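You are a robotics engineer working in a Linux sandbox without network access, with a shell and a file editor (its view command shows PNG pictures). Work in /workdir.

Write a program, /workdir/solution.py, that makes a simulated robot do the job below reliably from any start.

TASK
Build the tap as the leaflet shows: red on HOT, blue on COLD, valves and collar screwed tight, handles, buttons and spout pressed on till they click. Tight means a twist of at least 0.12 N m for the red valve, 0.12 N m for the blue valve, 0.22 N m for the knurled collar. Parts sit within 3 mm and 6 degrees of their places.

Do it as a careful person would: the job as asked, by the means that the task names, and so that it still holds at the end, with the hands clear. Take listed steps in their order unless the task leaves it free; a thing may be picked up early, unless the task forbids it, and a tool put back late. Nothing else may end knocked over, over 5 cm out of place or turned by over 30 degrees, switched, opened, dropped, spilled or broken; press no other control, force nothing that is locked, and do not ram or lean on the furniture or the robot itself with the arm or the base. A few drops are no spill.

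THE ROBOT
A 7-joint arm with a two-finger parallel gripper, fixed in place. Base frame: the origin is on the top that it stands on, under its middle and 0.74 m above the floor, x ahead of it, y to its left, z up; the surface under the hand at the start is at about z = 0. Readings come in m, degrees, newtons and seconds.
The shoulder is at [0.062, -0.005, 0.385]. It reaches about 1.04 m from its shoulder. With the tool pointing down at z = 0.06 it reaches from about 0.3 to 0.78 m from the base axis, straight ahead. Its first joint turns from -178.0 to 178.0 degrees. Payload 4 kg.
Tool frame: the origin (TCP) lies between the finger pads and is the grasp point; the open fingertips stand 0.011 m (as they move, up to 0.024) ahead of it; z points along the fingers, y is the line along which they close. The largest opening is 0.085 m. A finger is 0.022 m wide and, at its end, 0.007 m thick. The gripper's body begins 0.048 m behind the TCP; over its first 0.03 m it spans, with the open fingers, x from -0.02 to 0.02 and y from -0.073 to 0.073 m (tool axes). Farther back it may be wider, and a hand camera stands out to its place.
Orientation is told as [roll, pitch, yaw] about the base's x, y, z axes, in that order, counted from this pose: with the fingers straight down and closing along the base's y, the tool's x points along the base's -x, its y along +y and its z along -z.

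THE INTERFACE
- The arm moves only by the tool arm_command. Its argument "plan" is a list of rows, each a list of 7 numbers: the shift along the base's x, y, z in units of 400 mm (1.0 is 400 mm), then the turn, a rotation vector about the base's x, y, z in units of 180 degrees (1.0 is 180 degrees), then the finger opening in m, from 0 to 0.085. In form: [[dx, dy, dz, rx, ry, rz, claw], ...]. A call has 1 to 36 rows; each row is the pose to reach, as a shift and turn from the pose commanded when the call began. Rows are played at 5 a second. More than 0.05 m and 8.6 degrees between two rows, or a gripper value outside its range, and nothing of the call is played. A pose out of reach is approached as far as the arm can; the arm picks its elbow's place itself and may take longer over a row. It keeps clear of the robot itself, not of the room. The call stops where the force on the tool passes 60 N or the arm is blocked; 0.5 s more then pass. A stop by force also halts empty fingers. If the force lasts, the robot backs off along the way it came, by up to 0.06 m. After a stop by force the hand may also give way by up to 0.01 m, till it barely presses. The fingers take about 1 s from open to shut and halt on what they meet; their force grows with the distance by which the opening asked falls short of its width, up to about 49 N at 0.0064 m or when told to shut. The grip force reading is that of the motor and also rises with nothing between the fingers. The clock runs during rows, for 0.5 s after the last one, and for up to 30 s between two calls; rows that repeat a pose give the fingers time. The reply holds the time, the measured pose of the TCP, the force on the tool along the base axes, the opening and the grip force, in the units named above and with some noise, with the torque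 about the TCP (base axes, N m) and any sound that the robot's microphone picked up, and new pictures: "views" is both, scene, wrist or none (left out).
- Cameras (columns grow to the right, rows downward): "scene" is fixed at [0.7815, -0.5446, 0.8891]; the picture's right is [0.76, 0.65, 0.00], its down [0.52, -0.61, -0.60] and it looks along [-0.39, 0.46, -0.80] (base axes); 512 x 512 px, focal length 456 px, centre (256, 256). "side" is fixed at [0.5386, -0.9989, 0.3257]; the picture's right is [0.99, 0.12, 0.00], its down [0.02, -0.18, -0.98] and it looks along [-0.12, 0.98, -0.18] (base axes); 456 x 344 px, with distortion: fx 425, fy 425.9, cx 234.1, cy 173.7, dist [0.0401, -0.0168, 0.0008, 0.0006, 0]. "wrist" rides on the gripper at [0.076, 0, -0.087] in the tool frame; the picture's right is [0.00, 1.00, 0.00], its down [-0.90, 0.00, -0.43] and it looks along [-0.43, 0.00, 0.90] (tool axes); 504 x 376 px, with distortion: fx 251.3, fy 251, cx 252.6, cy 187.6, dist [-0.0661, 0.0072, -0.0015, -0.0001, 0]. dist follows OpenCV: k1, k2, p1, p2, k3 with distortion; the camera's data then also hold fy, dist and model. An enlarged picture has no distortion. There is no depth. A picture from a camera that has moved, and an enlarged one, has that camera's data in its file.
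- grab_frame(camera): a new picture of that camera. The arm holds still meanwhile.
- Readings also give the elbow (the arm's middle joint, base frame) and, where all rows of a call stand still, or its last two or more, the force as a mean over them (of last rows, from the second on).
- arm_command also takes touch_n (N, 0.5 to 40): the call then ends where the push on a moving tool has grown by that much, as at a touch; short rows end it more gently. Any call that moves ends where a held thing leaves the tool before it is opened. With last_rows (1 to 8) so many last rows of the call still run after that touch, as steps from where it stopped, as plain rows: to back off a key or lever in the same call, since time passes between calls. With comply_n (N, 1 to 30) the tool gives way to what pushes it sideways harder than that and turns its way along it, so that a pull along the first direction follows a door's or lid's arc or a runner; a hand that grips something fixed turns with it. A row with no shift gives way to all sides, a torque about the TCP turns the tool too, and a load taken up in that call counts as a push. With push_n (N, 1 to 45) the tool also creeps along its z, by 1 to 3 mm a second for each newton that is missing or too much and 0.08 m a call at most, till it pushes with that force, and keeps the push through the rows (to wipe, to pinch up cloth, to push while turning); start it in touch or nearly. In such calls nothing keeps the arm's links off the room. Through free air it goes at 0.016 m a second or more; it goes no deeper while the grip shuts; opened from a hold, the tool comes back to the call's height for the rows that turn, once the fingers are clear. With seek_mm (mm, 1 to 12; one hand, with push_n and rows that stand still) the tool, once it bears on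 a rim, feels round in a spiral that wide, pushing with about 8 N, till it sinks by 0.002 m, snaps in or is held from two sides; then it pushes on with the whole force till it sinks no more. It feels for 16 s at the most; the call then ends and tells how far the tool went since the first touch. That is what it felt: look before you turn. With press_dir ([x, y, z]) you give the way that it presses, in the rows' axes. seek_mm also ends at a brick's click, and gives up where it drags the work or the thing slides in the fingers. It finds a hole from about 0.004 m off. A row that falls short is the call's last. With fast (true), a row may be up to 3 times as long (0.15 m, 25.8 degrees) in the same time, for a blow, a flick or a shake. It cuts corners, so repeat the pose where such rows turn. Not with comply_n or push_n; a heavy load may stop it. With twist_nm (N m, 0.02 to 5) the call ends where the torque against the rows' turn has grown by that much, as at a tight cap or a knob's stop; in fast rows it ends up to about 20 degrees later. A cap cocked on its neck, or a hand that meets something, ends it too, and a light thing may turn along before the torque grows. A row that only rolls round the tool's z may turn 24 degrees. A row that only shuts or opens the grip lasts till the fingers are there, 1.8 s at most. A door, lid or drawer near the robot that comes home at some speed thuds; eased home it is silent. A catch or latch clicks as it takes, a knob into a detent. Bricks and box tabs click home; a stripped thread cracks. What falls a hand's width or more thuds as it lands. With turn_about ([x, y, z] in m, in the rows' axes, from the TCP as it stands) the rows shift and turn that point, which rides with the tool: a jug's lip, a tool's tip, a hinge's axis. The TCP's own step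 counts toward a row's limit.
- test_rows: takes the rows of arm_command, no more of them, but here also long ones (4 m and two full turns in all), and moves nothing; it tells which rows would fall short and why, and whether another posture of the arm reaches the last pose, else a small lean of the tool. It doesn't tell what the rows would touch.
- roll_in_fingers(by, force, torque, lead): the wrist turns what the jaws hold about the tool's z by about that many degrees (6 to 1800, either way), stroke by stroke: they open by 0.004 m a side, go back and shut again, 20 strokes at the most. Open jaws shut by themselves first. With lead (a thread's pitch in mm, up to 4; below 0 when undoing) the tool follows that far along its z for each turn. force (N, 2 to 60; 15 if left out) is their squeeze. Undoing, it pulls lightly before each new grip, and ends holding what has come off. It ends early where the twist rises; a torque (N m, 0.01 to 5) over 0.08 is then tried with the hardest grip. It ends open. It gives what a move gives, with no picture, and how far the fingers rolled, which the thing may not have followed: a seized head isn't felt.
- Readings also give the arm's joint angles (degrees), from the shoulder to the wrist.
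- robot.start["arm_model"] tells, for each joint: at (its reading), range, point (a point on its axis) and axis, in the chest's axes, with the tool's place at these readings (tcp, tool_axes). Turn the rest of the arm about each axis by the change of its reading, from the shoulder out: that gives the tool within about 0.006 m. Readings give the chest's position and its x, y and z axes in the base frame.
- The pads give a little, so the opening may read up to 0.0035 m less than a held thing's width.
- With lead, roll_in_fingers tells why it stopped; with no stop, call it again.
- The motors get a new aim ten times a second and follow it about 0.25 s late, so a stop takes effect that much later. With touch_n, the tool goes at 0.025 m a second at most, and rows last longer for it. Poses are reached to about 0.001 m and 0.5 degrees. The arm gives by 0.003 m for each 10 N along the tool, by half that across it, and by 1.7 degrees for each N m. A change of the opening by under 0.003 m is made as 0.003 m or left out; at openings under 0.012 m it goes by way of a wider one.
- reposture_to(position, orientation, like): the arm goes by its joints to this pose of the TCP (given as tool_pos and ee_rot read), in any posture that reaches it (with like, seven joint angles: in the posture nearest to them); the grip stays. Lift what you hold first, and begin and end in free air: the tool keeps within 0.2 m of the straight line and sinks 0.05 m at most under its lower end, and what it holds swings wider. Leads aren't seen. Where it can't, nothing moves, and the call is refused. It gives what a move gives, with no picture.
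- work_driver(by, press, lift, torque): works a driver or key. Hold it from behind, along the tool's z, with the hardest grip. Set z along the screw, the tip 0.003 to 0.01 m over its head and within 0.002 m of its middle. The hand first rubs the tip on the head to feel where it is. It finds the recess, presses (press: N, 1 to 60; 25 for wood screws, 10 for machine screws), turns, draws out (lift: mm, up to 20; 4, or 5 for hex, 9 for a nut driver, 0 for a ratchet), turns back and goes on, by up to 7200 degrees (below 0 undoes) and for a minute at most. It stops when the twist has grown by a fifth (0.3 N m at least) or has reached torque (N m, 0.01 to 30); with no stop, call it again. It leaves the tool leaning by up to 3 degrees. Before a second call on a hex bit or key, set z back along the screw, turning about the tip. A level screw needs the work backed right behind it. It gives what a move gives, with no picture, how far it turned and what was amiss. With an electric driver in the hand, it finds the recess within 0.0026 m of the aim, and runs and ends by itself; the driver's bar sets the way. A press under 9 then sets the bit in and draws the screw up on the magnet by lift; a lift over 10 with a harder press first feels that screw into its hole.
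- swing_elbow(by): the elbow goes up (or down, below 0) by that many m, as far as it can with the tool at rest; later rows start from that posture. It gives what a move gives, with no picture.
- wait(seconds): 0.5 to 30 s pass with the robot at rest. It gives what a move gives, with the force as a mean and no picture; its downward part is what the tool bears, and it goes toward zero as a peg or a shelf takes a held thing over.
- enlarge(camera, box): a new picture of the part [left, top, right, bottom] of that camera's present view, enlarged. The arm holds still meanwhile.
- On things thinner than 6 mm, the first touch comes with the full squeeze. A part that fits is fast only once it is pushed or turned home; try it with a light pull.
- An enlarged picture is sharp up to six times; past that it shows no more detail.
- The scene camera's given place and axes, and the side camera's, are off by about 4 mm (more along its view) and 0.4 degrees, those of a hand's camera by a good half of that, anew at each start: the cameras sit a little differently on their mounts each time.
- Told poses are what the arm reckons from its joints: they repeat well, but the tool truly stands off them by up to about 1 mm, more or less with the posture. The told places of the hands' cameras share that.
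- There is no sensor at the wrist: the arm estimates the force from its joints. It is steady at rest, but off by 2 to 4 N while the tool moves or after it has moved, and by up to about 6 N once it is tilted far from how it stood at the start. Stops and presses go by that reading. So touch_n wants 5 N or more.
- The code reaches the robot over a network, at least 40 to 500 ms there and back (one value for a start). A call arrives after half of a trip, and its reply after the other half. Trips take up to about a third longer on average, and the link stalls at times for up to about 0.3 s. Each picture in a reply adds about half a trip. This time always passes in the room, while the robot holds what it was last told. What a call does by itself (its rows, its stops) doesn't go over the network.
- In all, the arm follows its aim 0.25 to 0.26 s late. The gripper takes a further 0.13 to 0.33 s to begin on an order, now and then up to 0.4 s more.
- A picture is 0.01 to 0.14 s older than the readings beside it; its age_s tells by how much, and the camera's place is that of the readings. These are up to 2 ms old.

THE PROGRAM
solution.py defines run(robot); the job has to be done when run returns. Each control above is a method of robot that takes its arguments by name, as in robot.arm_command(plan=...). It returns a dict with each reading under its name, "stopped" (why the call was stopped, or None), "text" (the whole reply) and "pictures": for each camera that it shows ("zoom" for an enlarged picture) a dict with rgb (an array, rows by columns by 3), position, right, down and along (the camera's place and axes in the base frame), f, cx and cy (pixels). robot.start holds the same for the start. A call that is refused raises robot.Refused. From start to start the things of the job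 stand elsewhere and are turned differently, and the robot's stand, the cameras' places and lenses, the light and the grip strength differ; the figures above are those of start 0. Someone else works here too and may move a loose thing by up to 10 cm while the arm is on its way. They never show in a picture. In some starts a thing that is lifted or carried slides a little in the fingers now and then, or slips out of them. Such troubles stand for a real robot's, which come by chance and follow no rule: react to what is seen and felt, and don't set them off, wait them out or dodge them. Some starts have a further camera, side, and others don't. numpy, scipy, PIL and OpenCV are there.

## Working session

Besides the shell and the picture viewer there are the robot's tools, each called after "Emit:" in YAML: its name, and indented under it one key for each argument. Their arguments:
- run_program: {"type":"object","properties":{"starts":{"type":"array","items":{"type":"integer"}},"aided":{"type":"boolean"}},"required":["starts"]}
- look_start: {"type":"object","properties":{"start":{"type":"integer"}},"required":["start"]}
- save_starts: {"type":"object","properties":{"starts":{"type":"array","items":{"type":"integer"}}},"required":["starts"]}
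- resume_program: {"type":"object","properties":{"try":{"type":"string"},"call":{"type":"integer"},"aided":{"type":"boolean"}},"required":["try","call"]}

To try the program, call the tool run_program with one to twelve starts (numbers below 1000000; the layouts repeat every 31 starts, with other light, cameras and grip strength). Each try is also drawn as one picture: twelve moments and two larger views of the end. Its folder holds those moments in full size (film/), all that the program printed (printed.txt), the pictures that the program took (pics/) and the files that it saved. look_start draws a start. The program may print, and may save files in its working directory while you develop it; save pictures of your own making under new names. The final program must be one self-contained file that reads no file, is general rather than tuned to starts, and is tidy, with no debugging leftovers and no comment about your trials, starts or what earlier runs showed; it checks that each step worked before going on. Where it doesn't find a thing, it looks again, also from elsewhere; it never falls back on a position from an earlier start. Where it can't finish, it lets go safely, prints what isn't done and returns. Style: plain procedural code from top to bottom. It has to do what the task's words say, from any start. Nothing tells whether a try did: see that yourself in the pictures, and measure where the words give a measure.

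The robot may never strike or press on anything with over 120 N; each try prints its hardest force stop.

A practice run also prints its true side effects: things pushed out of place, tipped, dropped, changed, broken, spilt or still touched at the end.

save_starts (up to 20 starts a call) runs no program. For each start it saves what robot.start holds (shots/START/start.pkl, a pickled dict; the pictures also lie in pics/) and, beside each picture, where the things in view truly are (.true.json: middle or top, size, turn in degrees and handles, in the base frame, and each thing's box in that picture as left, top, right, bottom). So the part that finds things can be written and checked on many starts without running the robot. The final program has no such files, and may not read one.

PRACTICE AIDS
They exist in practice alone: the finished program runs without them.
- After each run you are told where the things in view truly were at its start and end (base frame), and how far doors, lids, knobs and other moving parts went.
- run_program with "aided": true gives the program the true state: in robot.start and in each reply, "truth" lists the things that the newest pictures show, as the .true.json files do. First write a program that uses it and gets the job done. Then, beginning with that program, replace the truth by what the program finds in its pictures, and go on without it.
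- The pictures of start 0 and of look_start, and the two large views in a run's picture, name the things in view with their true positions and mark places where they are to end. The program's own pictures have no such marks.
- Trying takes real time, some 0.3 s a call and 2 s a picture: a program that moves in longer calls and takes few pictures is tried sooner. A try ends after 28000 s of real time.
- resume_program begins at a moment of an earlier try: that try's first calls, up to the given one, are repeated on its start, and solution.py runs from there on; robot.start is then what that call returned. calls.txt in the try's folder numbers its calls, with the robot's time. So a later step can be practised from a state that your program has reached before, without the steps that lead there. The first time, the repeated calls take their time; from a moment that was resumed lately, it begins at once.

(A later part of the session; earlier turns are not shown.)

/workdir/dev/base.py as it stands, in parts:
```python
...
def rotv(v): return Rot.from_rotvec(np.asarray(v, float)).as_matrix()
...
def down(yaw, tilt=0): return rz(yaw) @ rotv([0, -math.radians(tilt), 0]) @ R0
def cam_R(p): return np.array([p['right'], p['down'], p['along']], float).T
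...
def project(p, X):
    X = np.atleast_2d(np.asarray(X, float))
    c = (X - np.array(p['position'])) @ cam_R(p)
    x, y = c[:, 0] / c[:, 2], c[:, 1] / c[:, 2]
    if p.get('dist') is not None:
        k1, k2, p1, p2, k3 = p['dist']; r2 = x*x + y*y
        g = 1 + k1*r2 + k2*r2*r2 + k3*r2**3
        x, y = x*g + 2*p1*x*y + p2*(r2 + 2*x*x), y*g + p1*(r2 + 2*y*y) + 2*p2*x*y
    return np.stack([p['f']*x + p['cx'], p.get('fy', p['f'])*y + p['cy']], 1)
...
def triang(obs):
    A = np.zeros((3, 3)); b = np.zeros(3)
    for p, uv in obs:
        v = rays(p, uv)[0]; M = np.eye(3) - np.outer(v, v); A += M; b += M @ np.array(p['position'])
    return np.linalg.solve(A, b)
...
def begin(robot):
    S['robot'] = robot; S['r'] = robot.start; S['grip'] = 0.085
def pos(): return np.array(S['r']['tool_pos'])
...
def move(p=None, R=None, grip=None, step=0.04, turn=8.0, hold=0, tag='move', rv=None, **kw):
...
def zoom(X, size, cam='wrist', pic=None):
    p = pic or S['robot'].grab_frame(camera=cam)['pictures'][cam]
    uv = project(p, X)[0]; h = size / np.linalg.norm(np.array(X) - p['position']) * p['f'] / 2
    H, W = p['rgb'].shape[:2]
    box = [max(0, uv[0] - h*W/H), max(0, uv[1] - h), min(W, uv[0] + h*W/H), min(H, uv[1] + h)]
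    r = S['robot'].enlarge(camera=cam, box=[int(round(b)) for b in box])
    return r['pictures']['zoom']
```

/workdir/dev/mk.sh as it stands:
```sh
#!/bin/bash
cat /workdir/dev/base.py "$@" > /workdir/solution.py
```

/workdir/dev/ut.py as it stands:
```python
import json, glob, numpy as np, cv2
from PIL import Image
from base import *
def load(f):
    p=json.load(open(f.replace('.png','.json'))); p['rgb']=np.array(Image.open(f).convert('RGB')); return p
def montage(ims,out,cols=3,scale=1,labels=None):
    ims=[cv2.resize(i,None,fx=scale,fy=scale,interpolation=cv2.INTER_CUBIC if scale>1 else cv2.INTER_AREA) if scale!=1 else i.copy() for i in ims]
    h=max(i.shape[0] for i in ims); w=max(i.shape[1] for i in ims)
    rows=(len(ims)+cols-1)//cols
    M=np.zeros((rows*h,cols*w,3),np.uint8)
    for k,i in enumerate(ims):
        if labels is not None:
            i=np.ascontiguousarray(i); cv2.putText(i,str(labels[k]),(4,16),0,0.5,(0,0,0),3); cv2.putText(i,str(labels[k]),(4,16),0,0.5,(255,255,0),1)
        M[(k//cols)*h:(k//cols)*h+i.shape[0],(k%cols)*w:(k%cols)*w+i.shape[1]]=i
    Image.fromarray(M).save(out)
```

View /tmp/a.png

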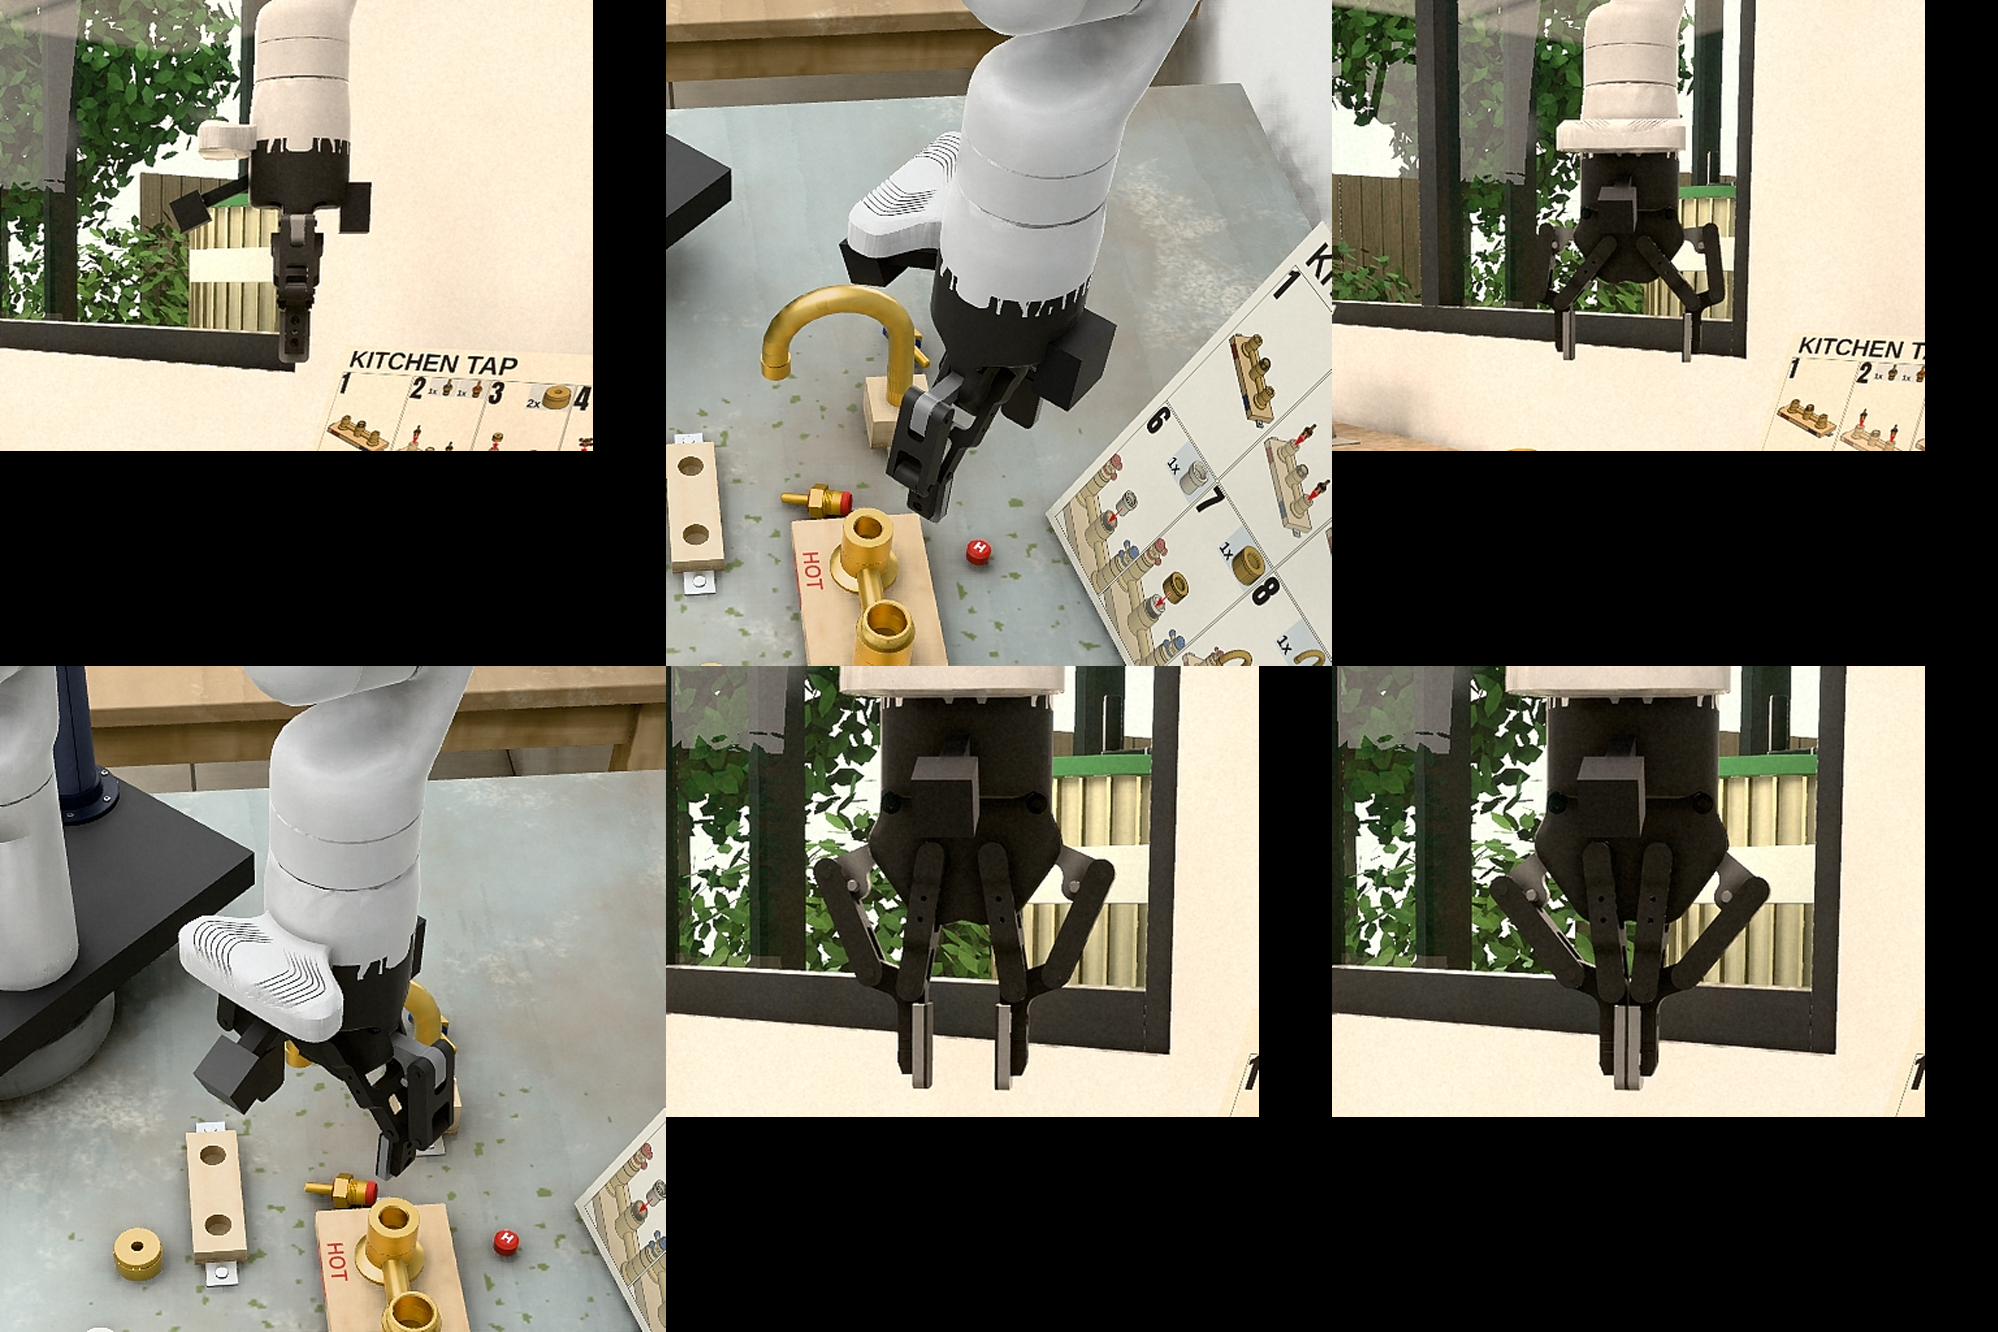

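View /tmp/b.png

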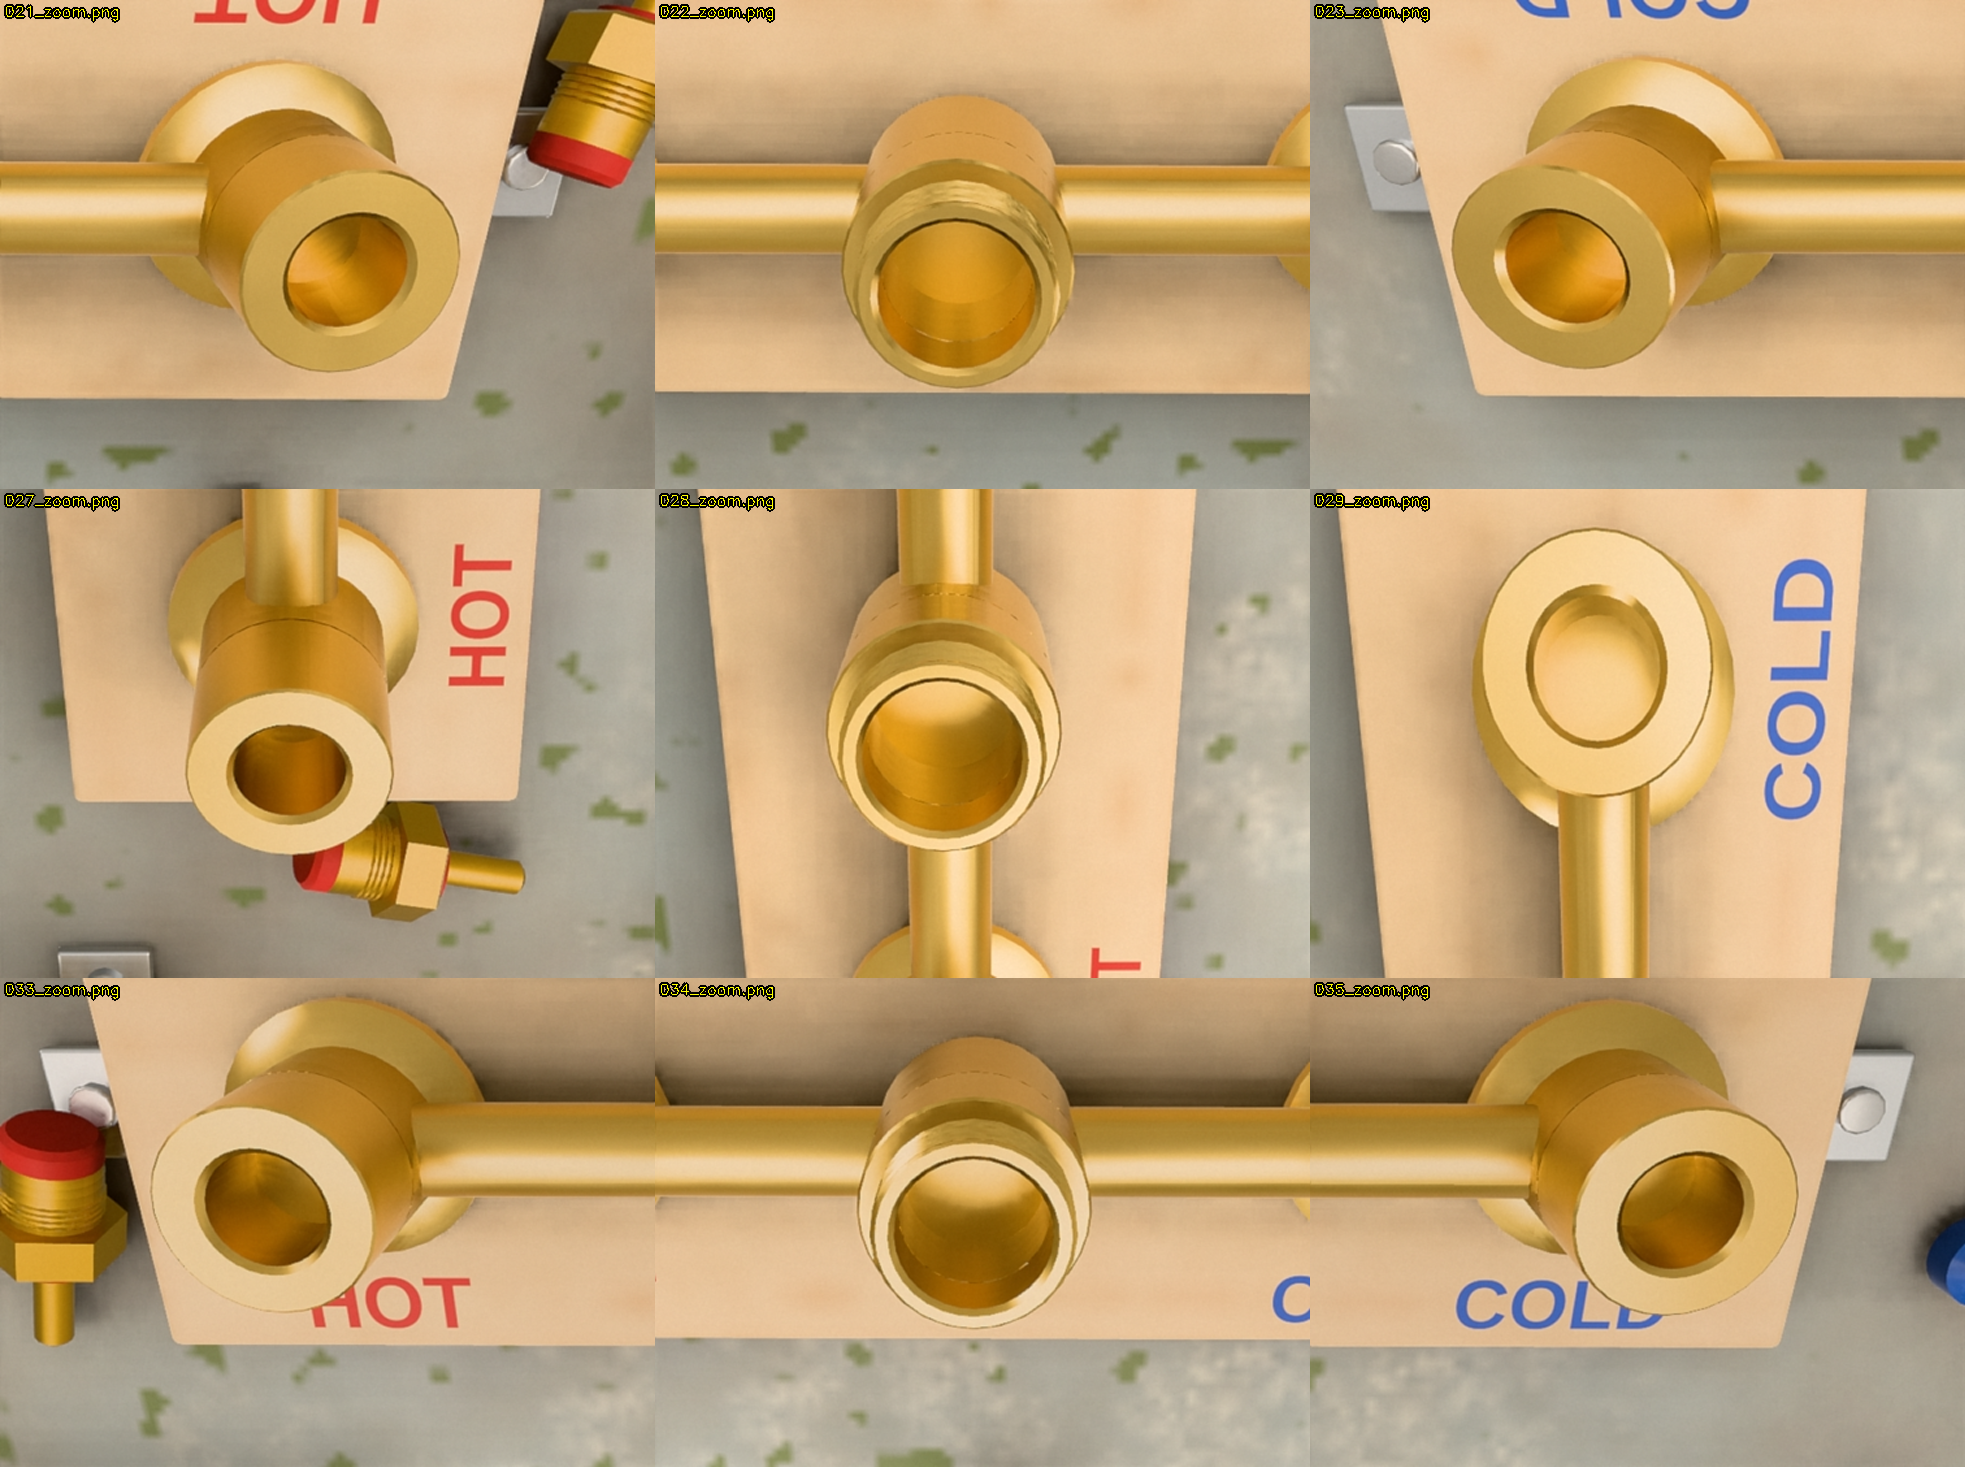

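```bash
cd /workdir/dev && cat > e2.py <<'EOF'
CAM=np.array([0.076,0,-0.087])
def view(X,yaw,tilt,dist,size,ang=18):
    R=down(yaw,tilt)
    d=R@np.array([-math.sin(math.radians(ang)),0,math.cos(math.radians(ang))])
    p=np.array(X)-dist*d-R@CAM
    if p[2]<0.06: p[2]=0.06
    if np.linalg.norm(p-pos())>0.12: 
        move([*pos()[:2],max(pos()[2],0.2)],views='none')
        move([*p[:2],max(p[2],0.2)],R,views='none')
    r=move(p,R,hold=1,views='wrist')
    return zoom(X,size,pic=r['pictures']['wrist'])
def run(robot):
    begin(robot)
    t0=time.time()
    move([0.5,-0.1,0.27], rv=np.array([0,0,math.radians(90)]))
    for X,s in [([0.418,-0.153,0.01],0.06),([0.334,-0.201,0.016],0.06),([0.528,-0.276,0.011],0.08),([0.61,-0.218,0.008],0.04),([0.63,-0.271,0.012],0.06)]:
        view(X,100,0,0.17,s)
        view(X,100,40,0.2,s)
    view([0.29,-0.027,0.02],100,0,0.25,0.16)
    view([0.29,-0.027,0.02],60,30,0.25,0.16)
    view([0.319,0.221,0.012],160,0,0.32,0.08)
    view([0.323,0.111,0.081],135,25,0.42,0.22)
    view([0.323,0.111,0.081],60,25,0.42,0.22)
    view([0.366,0.033,0.012],45,0,0.3,0.08)
    # leaflet
    move([*pos()[:2],0.3])
    r=move([0.62,-0.12,0.2],down(57,30),views='wrist')
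    for b in [[0,0,252,188],[252,0,504,188],[126,90,378,278],[252,100,420,226]]:
        robot.enlarge(camera='wrist',box=b)
    print('real',time.time()-t0)
EOF
./mk.sh e2.py
```

```text
(no output)
```

Emit:
run_program:
  starts: [0]
  aided: true

```text
start 0: the program ran to its end; ended at 94 s after 55 calls; force stops 0; side effects: none; picture: runs/004_start0/film.png
truly, at the start (base frame, m): valve shroud middle [0.418, -0.153, 0.01], turned -159.0 degrees; valve shroud middle [0.288, -0.113, 0.01], turned -117.0 degrees; white spout liner middle [0.334, -0.201, 0.016], turned -24.0 degrees; red valve middle [0.366, 0.033, 0.012], turned -64.0 degrees; red cross handle middle [0.722, -0.199, 0.011], turned 116.0 degrees; red index button middle [0.493, 0.077, 0.008], turned -177.0 degrees; blue valve middle [0.319, 0.221, 0.012], turned 71.0 degrees; blue cross handle middle [0.528, -0.276, 0.011], turned 23.0 degrees; blue index button middle [0.61, -0.218, 0.008], turned -176.0 degrees; knurled collar middle [0.63, -0.271, 0.012], turned -135.0 degrees; swan neck spout middle [0.323, 0.111, 0.081], turned -45.0 degrees; leaflet middle [0.738, 0.111, 0.133], turned -33.0 degrees
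truly, at the end (base frame, m): valve shroud middle [0.418, -0.153, 0.01], turned -159.0 degrees; valve shroud middle [0.288, -0.113, 0.01], turned -117.0 degrees; white spout liner middle [0.334, -0.201, 0.016], turned -24.0 degrees; red valve middle [0.366, 0.033, 0.012], turned -64.0 degrees; red cross handle middle [0.722, -0.199, 0.011], turned 116.0 degrees; red index button middle [0.493, 0.077, 0.008], turned -177.0 degrees; blue valve middle [0.319, 0.221, 0.012], turned 71.0 degrees; blue cross handle middle [0.528, -0.276, 0.011], turned 23.0 degrees; blue index button middle [0.61, -0.218, 0.008], turned -176.0 degrees; knurled collar middle [0.63, -0.271, 0.012], turned -135.0 degrees; swan neck spout middle [0.323, 0.111, 0.081], turned -45.0 degrees; leaflet middle [0.738, 0.111, 0.133], turned -33.0 degrees
-91.6] 
     >> mean force: [0.26, 0.08, -0.15] | joints allow a turn about the tool's z of: [190.0, -310.0]
move t=73.1 [0.4505, -0.0172, 0.3413] [0.2, -25.1, 134.8] F [1.5, 0.7, -0.8] T [0.01, 0.16, -0.02] w 0.0853 0.0 J [-44.4, 42.3, -58.2, 83.0, 14.4, 87.7, -58.3] 
     >> joints allow a turn about the tool's z of: [140.0, -270.0]
move t=74.5 [0.4514, -0.0164, 0.3412] [-0.3, -25.0, 135.1] F [1.0, -0.2, -1.1] T [0.13, 0.05, -0.01] w 0.0853 0.0 J [-44.6, 42.2, -58.4, 83.1, 14.4, 87.4, -58.1] 
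     >> joints allow a turn about the tool's z of: [140.0, -270.0]
move t=76.4 [0.4515, -0.0164, 0.3412] [-0.3, -25.0, 135.1] F [1.0, -0.2, -1.1] T [0.15, 0.04, -0.01] w 0.0853 0.1 J [-44.6, 42.2, -58.4, 83.1, 14.4, 87.4, -58.1] 
     >> mean force: [1.12, -0.21, -1.02] | joints allow a turn about the tool's z of: [140.0, -270.0]
move t=79.3 [0.2328, -0.0455, 0.3415] [0.1, -25.1, 59.7] F [2.6, -2.0, -0.4] T [0.46, 0.04, 0.33] w 0.0853 0.0 J [-114.8, -13.3, -45.9, 132.7, -29.1, 76.3, -37.3] 
     >> joints allow a turn about the tool's z of: [190.0, -50.0]
move t=80.7 [0.2322, -0.0462, 0.3418] [-0.2, -24.8, 60.6] F [3.4, -0.6, -0.2] T [0.22, 0.13, 0.32] w 0.0853 0.0 J [-114.4, -13.3, -45.8, 132.5, -28.9, 76.3, -36.8] 
     >> joints allow a turn about the tool's z of: [190.0, -50.0]
move t=82.7 [0.2322, -0.0462, 0.3418] [-0.2, -24.8, 60.6] F [3.5, -0.6, -0.2] T [0.22, 0.15, 0.33] w 0.0853 0.1 J [-114.4, -13.3, -45.8, 132.5, -28.9, 76.3, -36.8] 
     >> mean force: [3.42, -0.54, -0.16] | joints allow a turn about the tool's z of: [190.0, -50.0]
move t=84.7 [0.3536, 0.0215, 0.2092] [0.3, 0.4, 44.7] F [0.6, -1.1, 1.2] T [0.22, -0.15, 0.1] w 0.0853 0.0 J [-124.0, -47.1, -93.3, 128.5, -54.8, 63.0, -73.0] 
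     >> joints allow a turn about the tool's z of: [130.0, -300.0]
move t=86.0 [0.3549, 0.0211, 0.2114] [-0.2, -0.4, 45.0] F [-1.0, 1.5, 0.0] T [-0.12, -0.39, 0.05] w 0.0853 0.1 J [-123.7, -46.4, -92.8, 128.9, -55.1, 62.6, -72.2] 
     >> joints allow a turn about the tool's z of: [130.0, -300.0]
move t=88.3 [0.3546, 0.0214, 0.2997] [-0.3, -0.4, 45.0] F [1.3, 0.3, -1.1] T [-0.05, 0.1, 0.07] w 0.0853 0.1 J [-114.5, -40.4, -79.0, 120.4, -42.0, 73.6, -82.1] 
     >> joints allow a turn about the tool's z of: [120.0, -300.0]
move t=91.2 [0.6203, -0.1205, 0.2004] [0.4, -29.8, 56.8] F [0.3, -1.9, 0.7] T [0.32, -0.15, 0.52] w 0.0853 0.0 J [-175.3, -68.6, -104.0, 83.8, -88.8, 99.6, -48.6] 
     >> joints allow a turn about the tool's z of: [120.0, -220.0]
real 67.36050486564636
```

```bash
cd /workdir/dev && python3 - <<'EOF'
from ut import *
fs=sorted(glob.glob('../runs/004_start0/pics/*zoom*.png'))
ims=[load(f)['rgb'] for f in fs]
L=[f[-12:] for f in fs]
montage(ims[:10],'/tmp/a.png',4,1,labels=L[:10])
montage(ims[10:],'/tmp/b.png',4,1,labels=L[10:])
EOF
```

```text
(no output)
```

View /tmp/a.png

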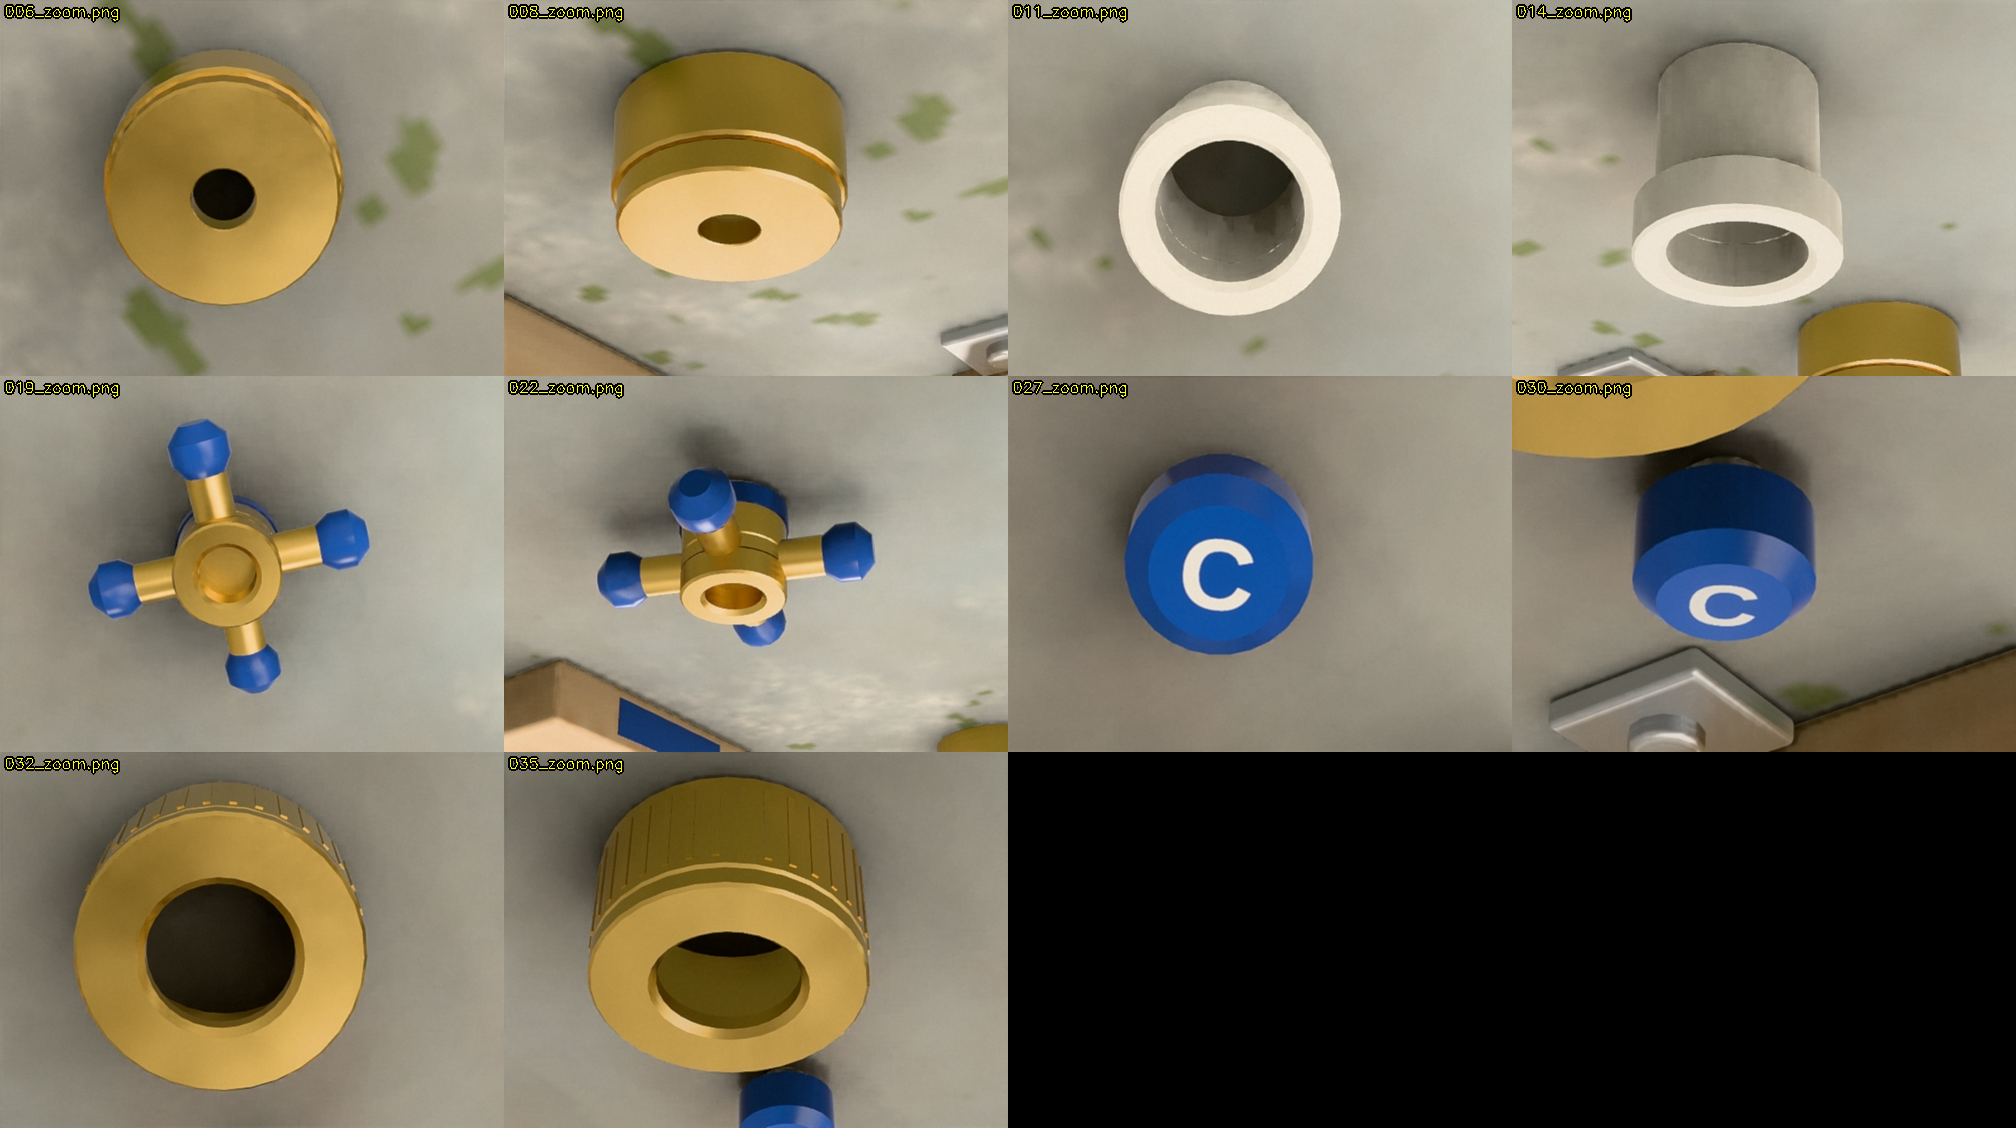

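View /tmp/b.png

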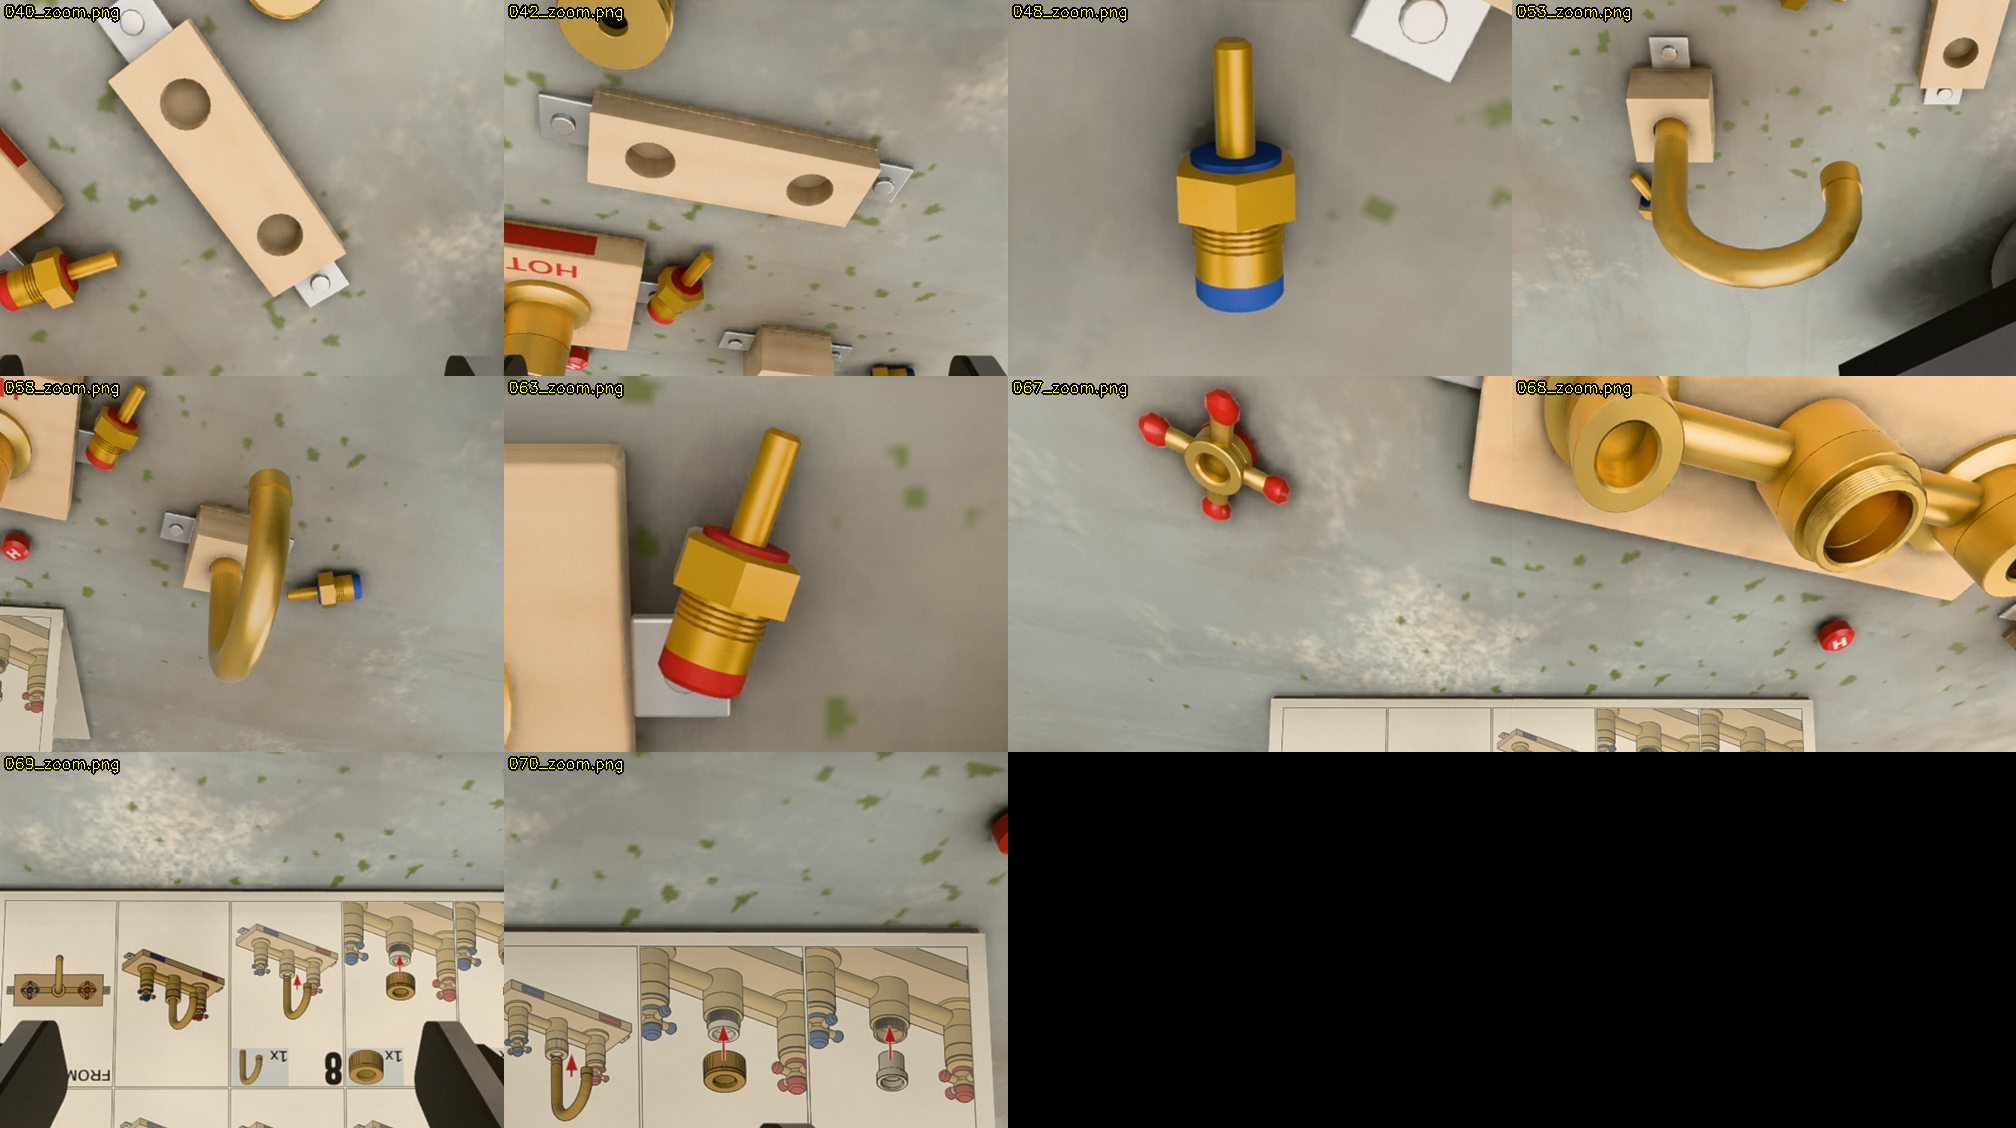

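```bash
cd /workdir/dev && cat > edg.py <<'EOF'
from base import *
from scipy.spatial import cKDTree
from scipy.optimize import least_squares
def edgels(rgb, sigma=1.0, low=3.0):
    im = cv2.GaussianBlur(rgb.astype(np.float32), (0, 0), sigma)
    gx = cv2.Sobel(im, cv2.CV_32F, 1, 0) / 8; gy = cv2.Sobel(im, cv2.CV_32F, 0, 1) / 8
    a, b, c = (gx*gx).sum(2), (gy*gy).sum(2), (gx*gy).sum(2)
    th = 0.5*np.arctan2(2*c, a-b)
    mag = np.sqrt(0.5*(a+b+np.sqrt((a-b)**2+4*c*c)))
    H, W = mag.shape
    U, V = np.meshgrid(np.arange(W, dtype=np.float32), np.arange(H, dtype=np.float32))
    nx, ny = np.cos(th), np.sin(th)
    f = cv2.remap(mag, U+nx, V+ny, cv2.INTER_LINEAR, borderMode=cv2.BORDER_REPLICATE)
    k = cv2.remap(mag, U-nx, V-ny, cv2.INTER_LINEAR, borderMode=cv2.BORDER_REPLICATE)
    m = (mag > low) & (mag >= f) & (mag > k)
    m[:2]=m[-2:]=False; m[:,:2]=m[:,-2:]=False
    t = 0.5*(k[m]-f[m])/(k[m]+f[m]-2*mag[m]-1e-9)
    n = np.stack([nx[m], ny[m]], 1)
    return np.stack([U[m], V[m]], 1)+0.5+n*t[:, None], n, mag[m]
def ring(r, z, c=(0,0), n=200):
    a = np.linspace(0, 2*np.pi, n, endpoint=False)
    return np.c_[c[0]+r*np.cos(a), c[1]+r*np.sin(a), np.full(n, z)]
def corrected(p, x):
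    """camera moved by x[:3] (m) and turned by x[3:6] (rad) in its own axes"""
    R = cam_R(p); q = dict(p); q['position'] = np.array(p['position']) + R @ x[:3]
    R = R @ rotv(x[3:6]); q['right'], q['down'], q['along'] = R.T
    return q
def rectify(p, c, z, half, res):
    g = np.arange(-half, half, res)+res/2
    X, Y = np.meshgrid(c[0]+g, c[1]-g)
    uv = project(p, np.c_[X.ravel(), Y.ravel(), np.full(X.size, z)]).astype(np.float32)-0.5
    return cv2.remap(p['rgb'], uv[:,0].reshape(X.shape), uv[:,1].reshape(X.shape), cv2.INTER_LINEAR)
EOF
python3 - <<'EOF'
from ut import *
from edg import *
fs=sorted(glob.glob('../runs/003_start0/pics/*zoom*.png'))[6:]
P=[load(f) for f in fs]
# hand-picked centres of the top faces
px=[(350,270),(958-655,300),(1563-1310,267),(289,772-489),(944-655,762-489),(1597-1310,662-489),(263,1208-978),(974-655,1235-978),(1684-1310,1210-978)]
px=[np.array(p)/1.3 for p in px]
for k in range(3): print(triang([(P[k+3*j],px[k+3*j]) for j in range(3)]))
ims=[]
for p in P:
    e,n,m=edgels(p['rgb']); im=cv2.resize(p['rgb'],None,fx=1.3,fy=1.3)//2
    for q,mm in zip(e*1.3,m): im[int(q[1]),int(q[0])]=(255,255,255) if mm>8 else (0,255,0)
    ims.append(im)
montage(ims,'/tmp/a.png',3)
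montage([load('../runs/004_start0/pics/%03d_zoom.png'%i)['rgb'] for i in (48,63)],'/tmp/b.png',2,2)
EOF
```

```text
[0.43781129 0.00552275 0.06180376]
[ 0.5044003  -0.06148339  0.0765804 ]
[ 0.57127834 -0.12898358  0.06176178]
```

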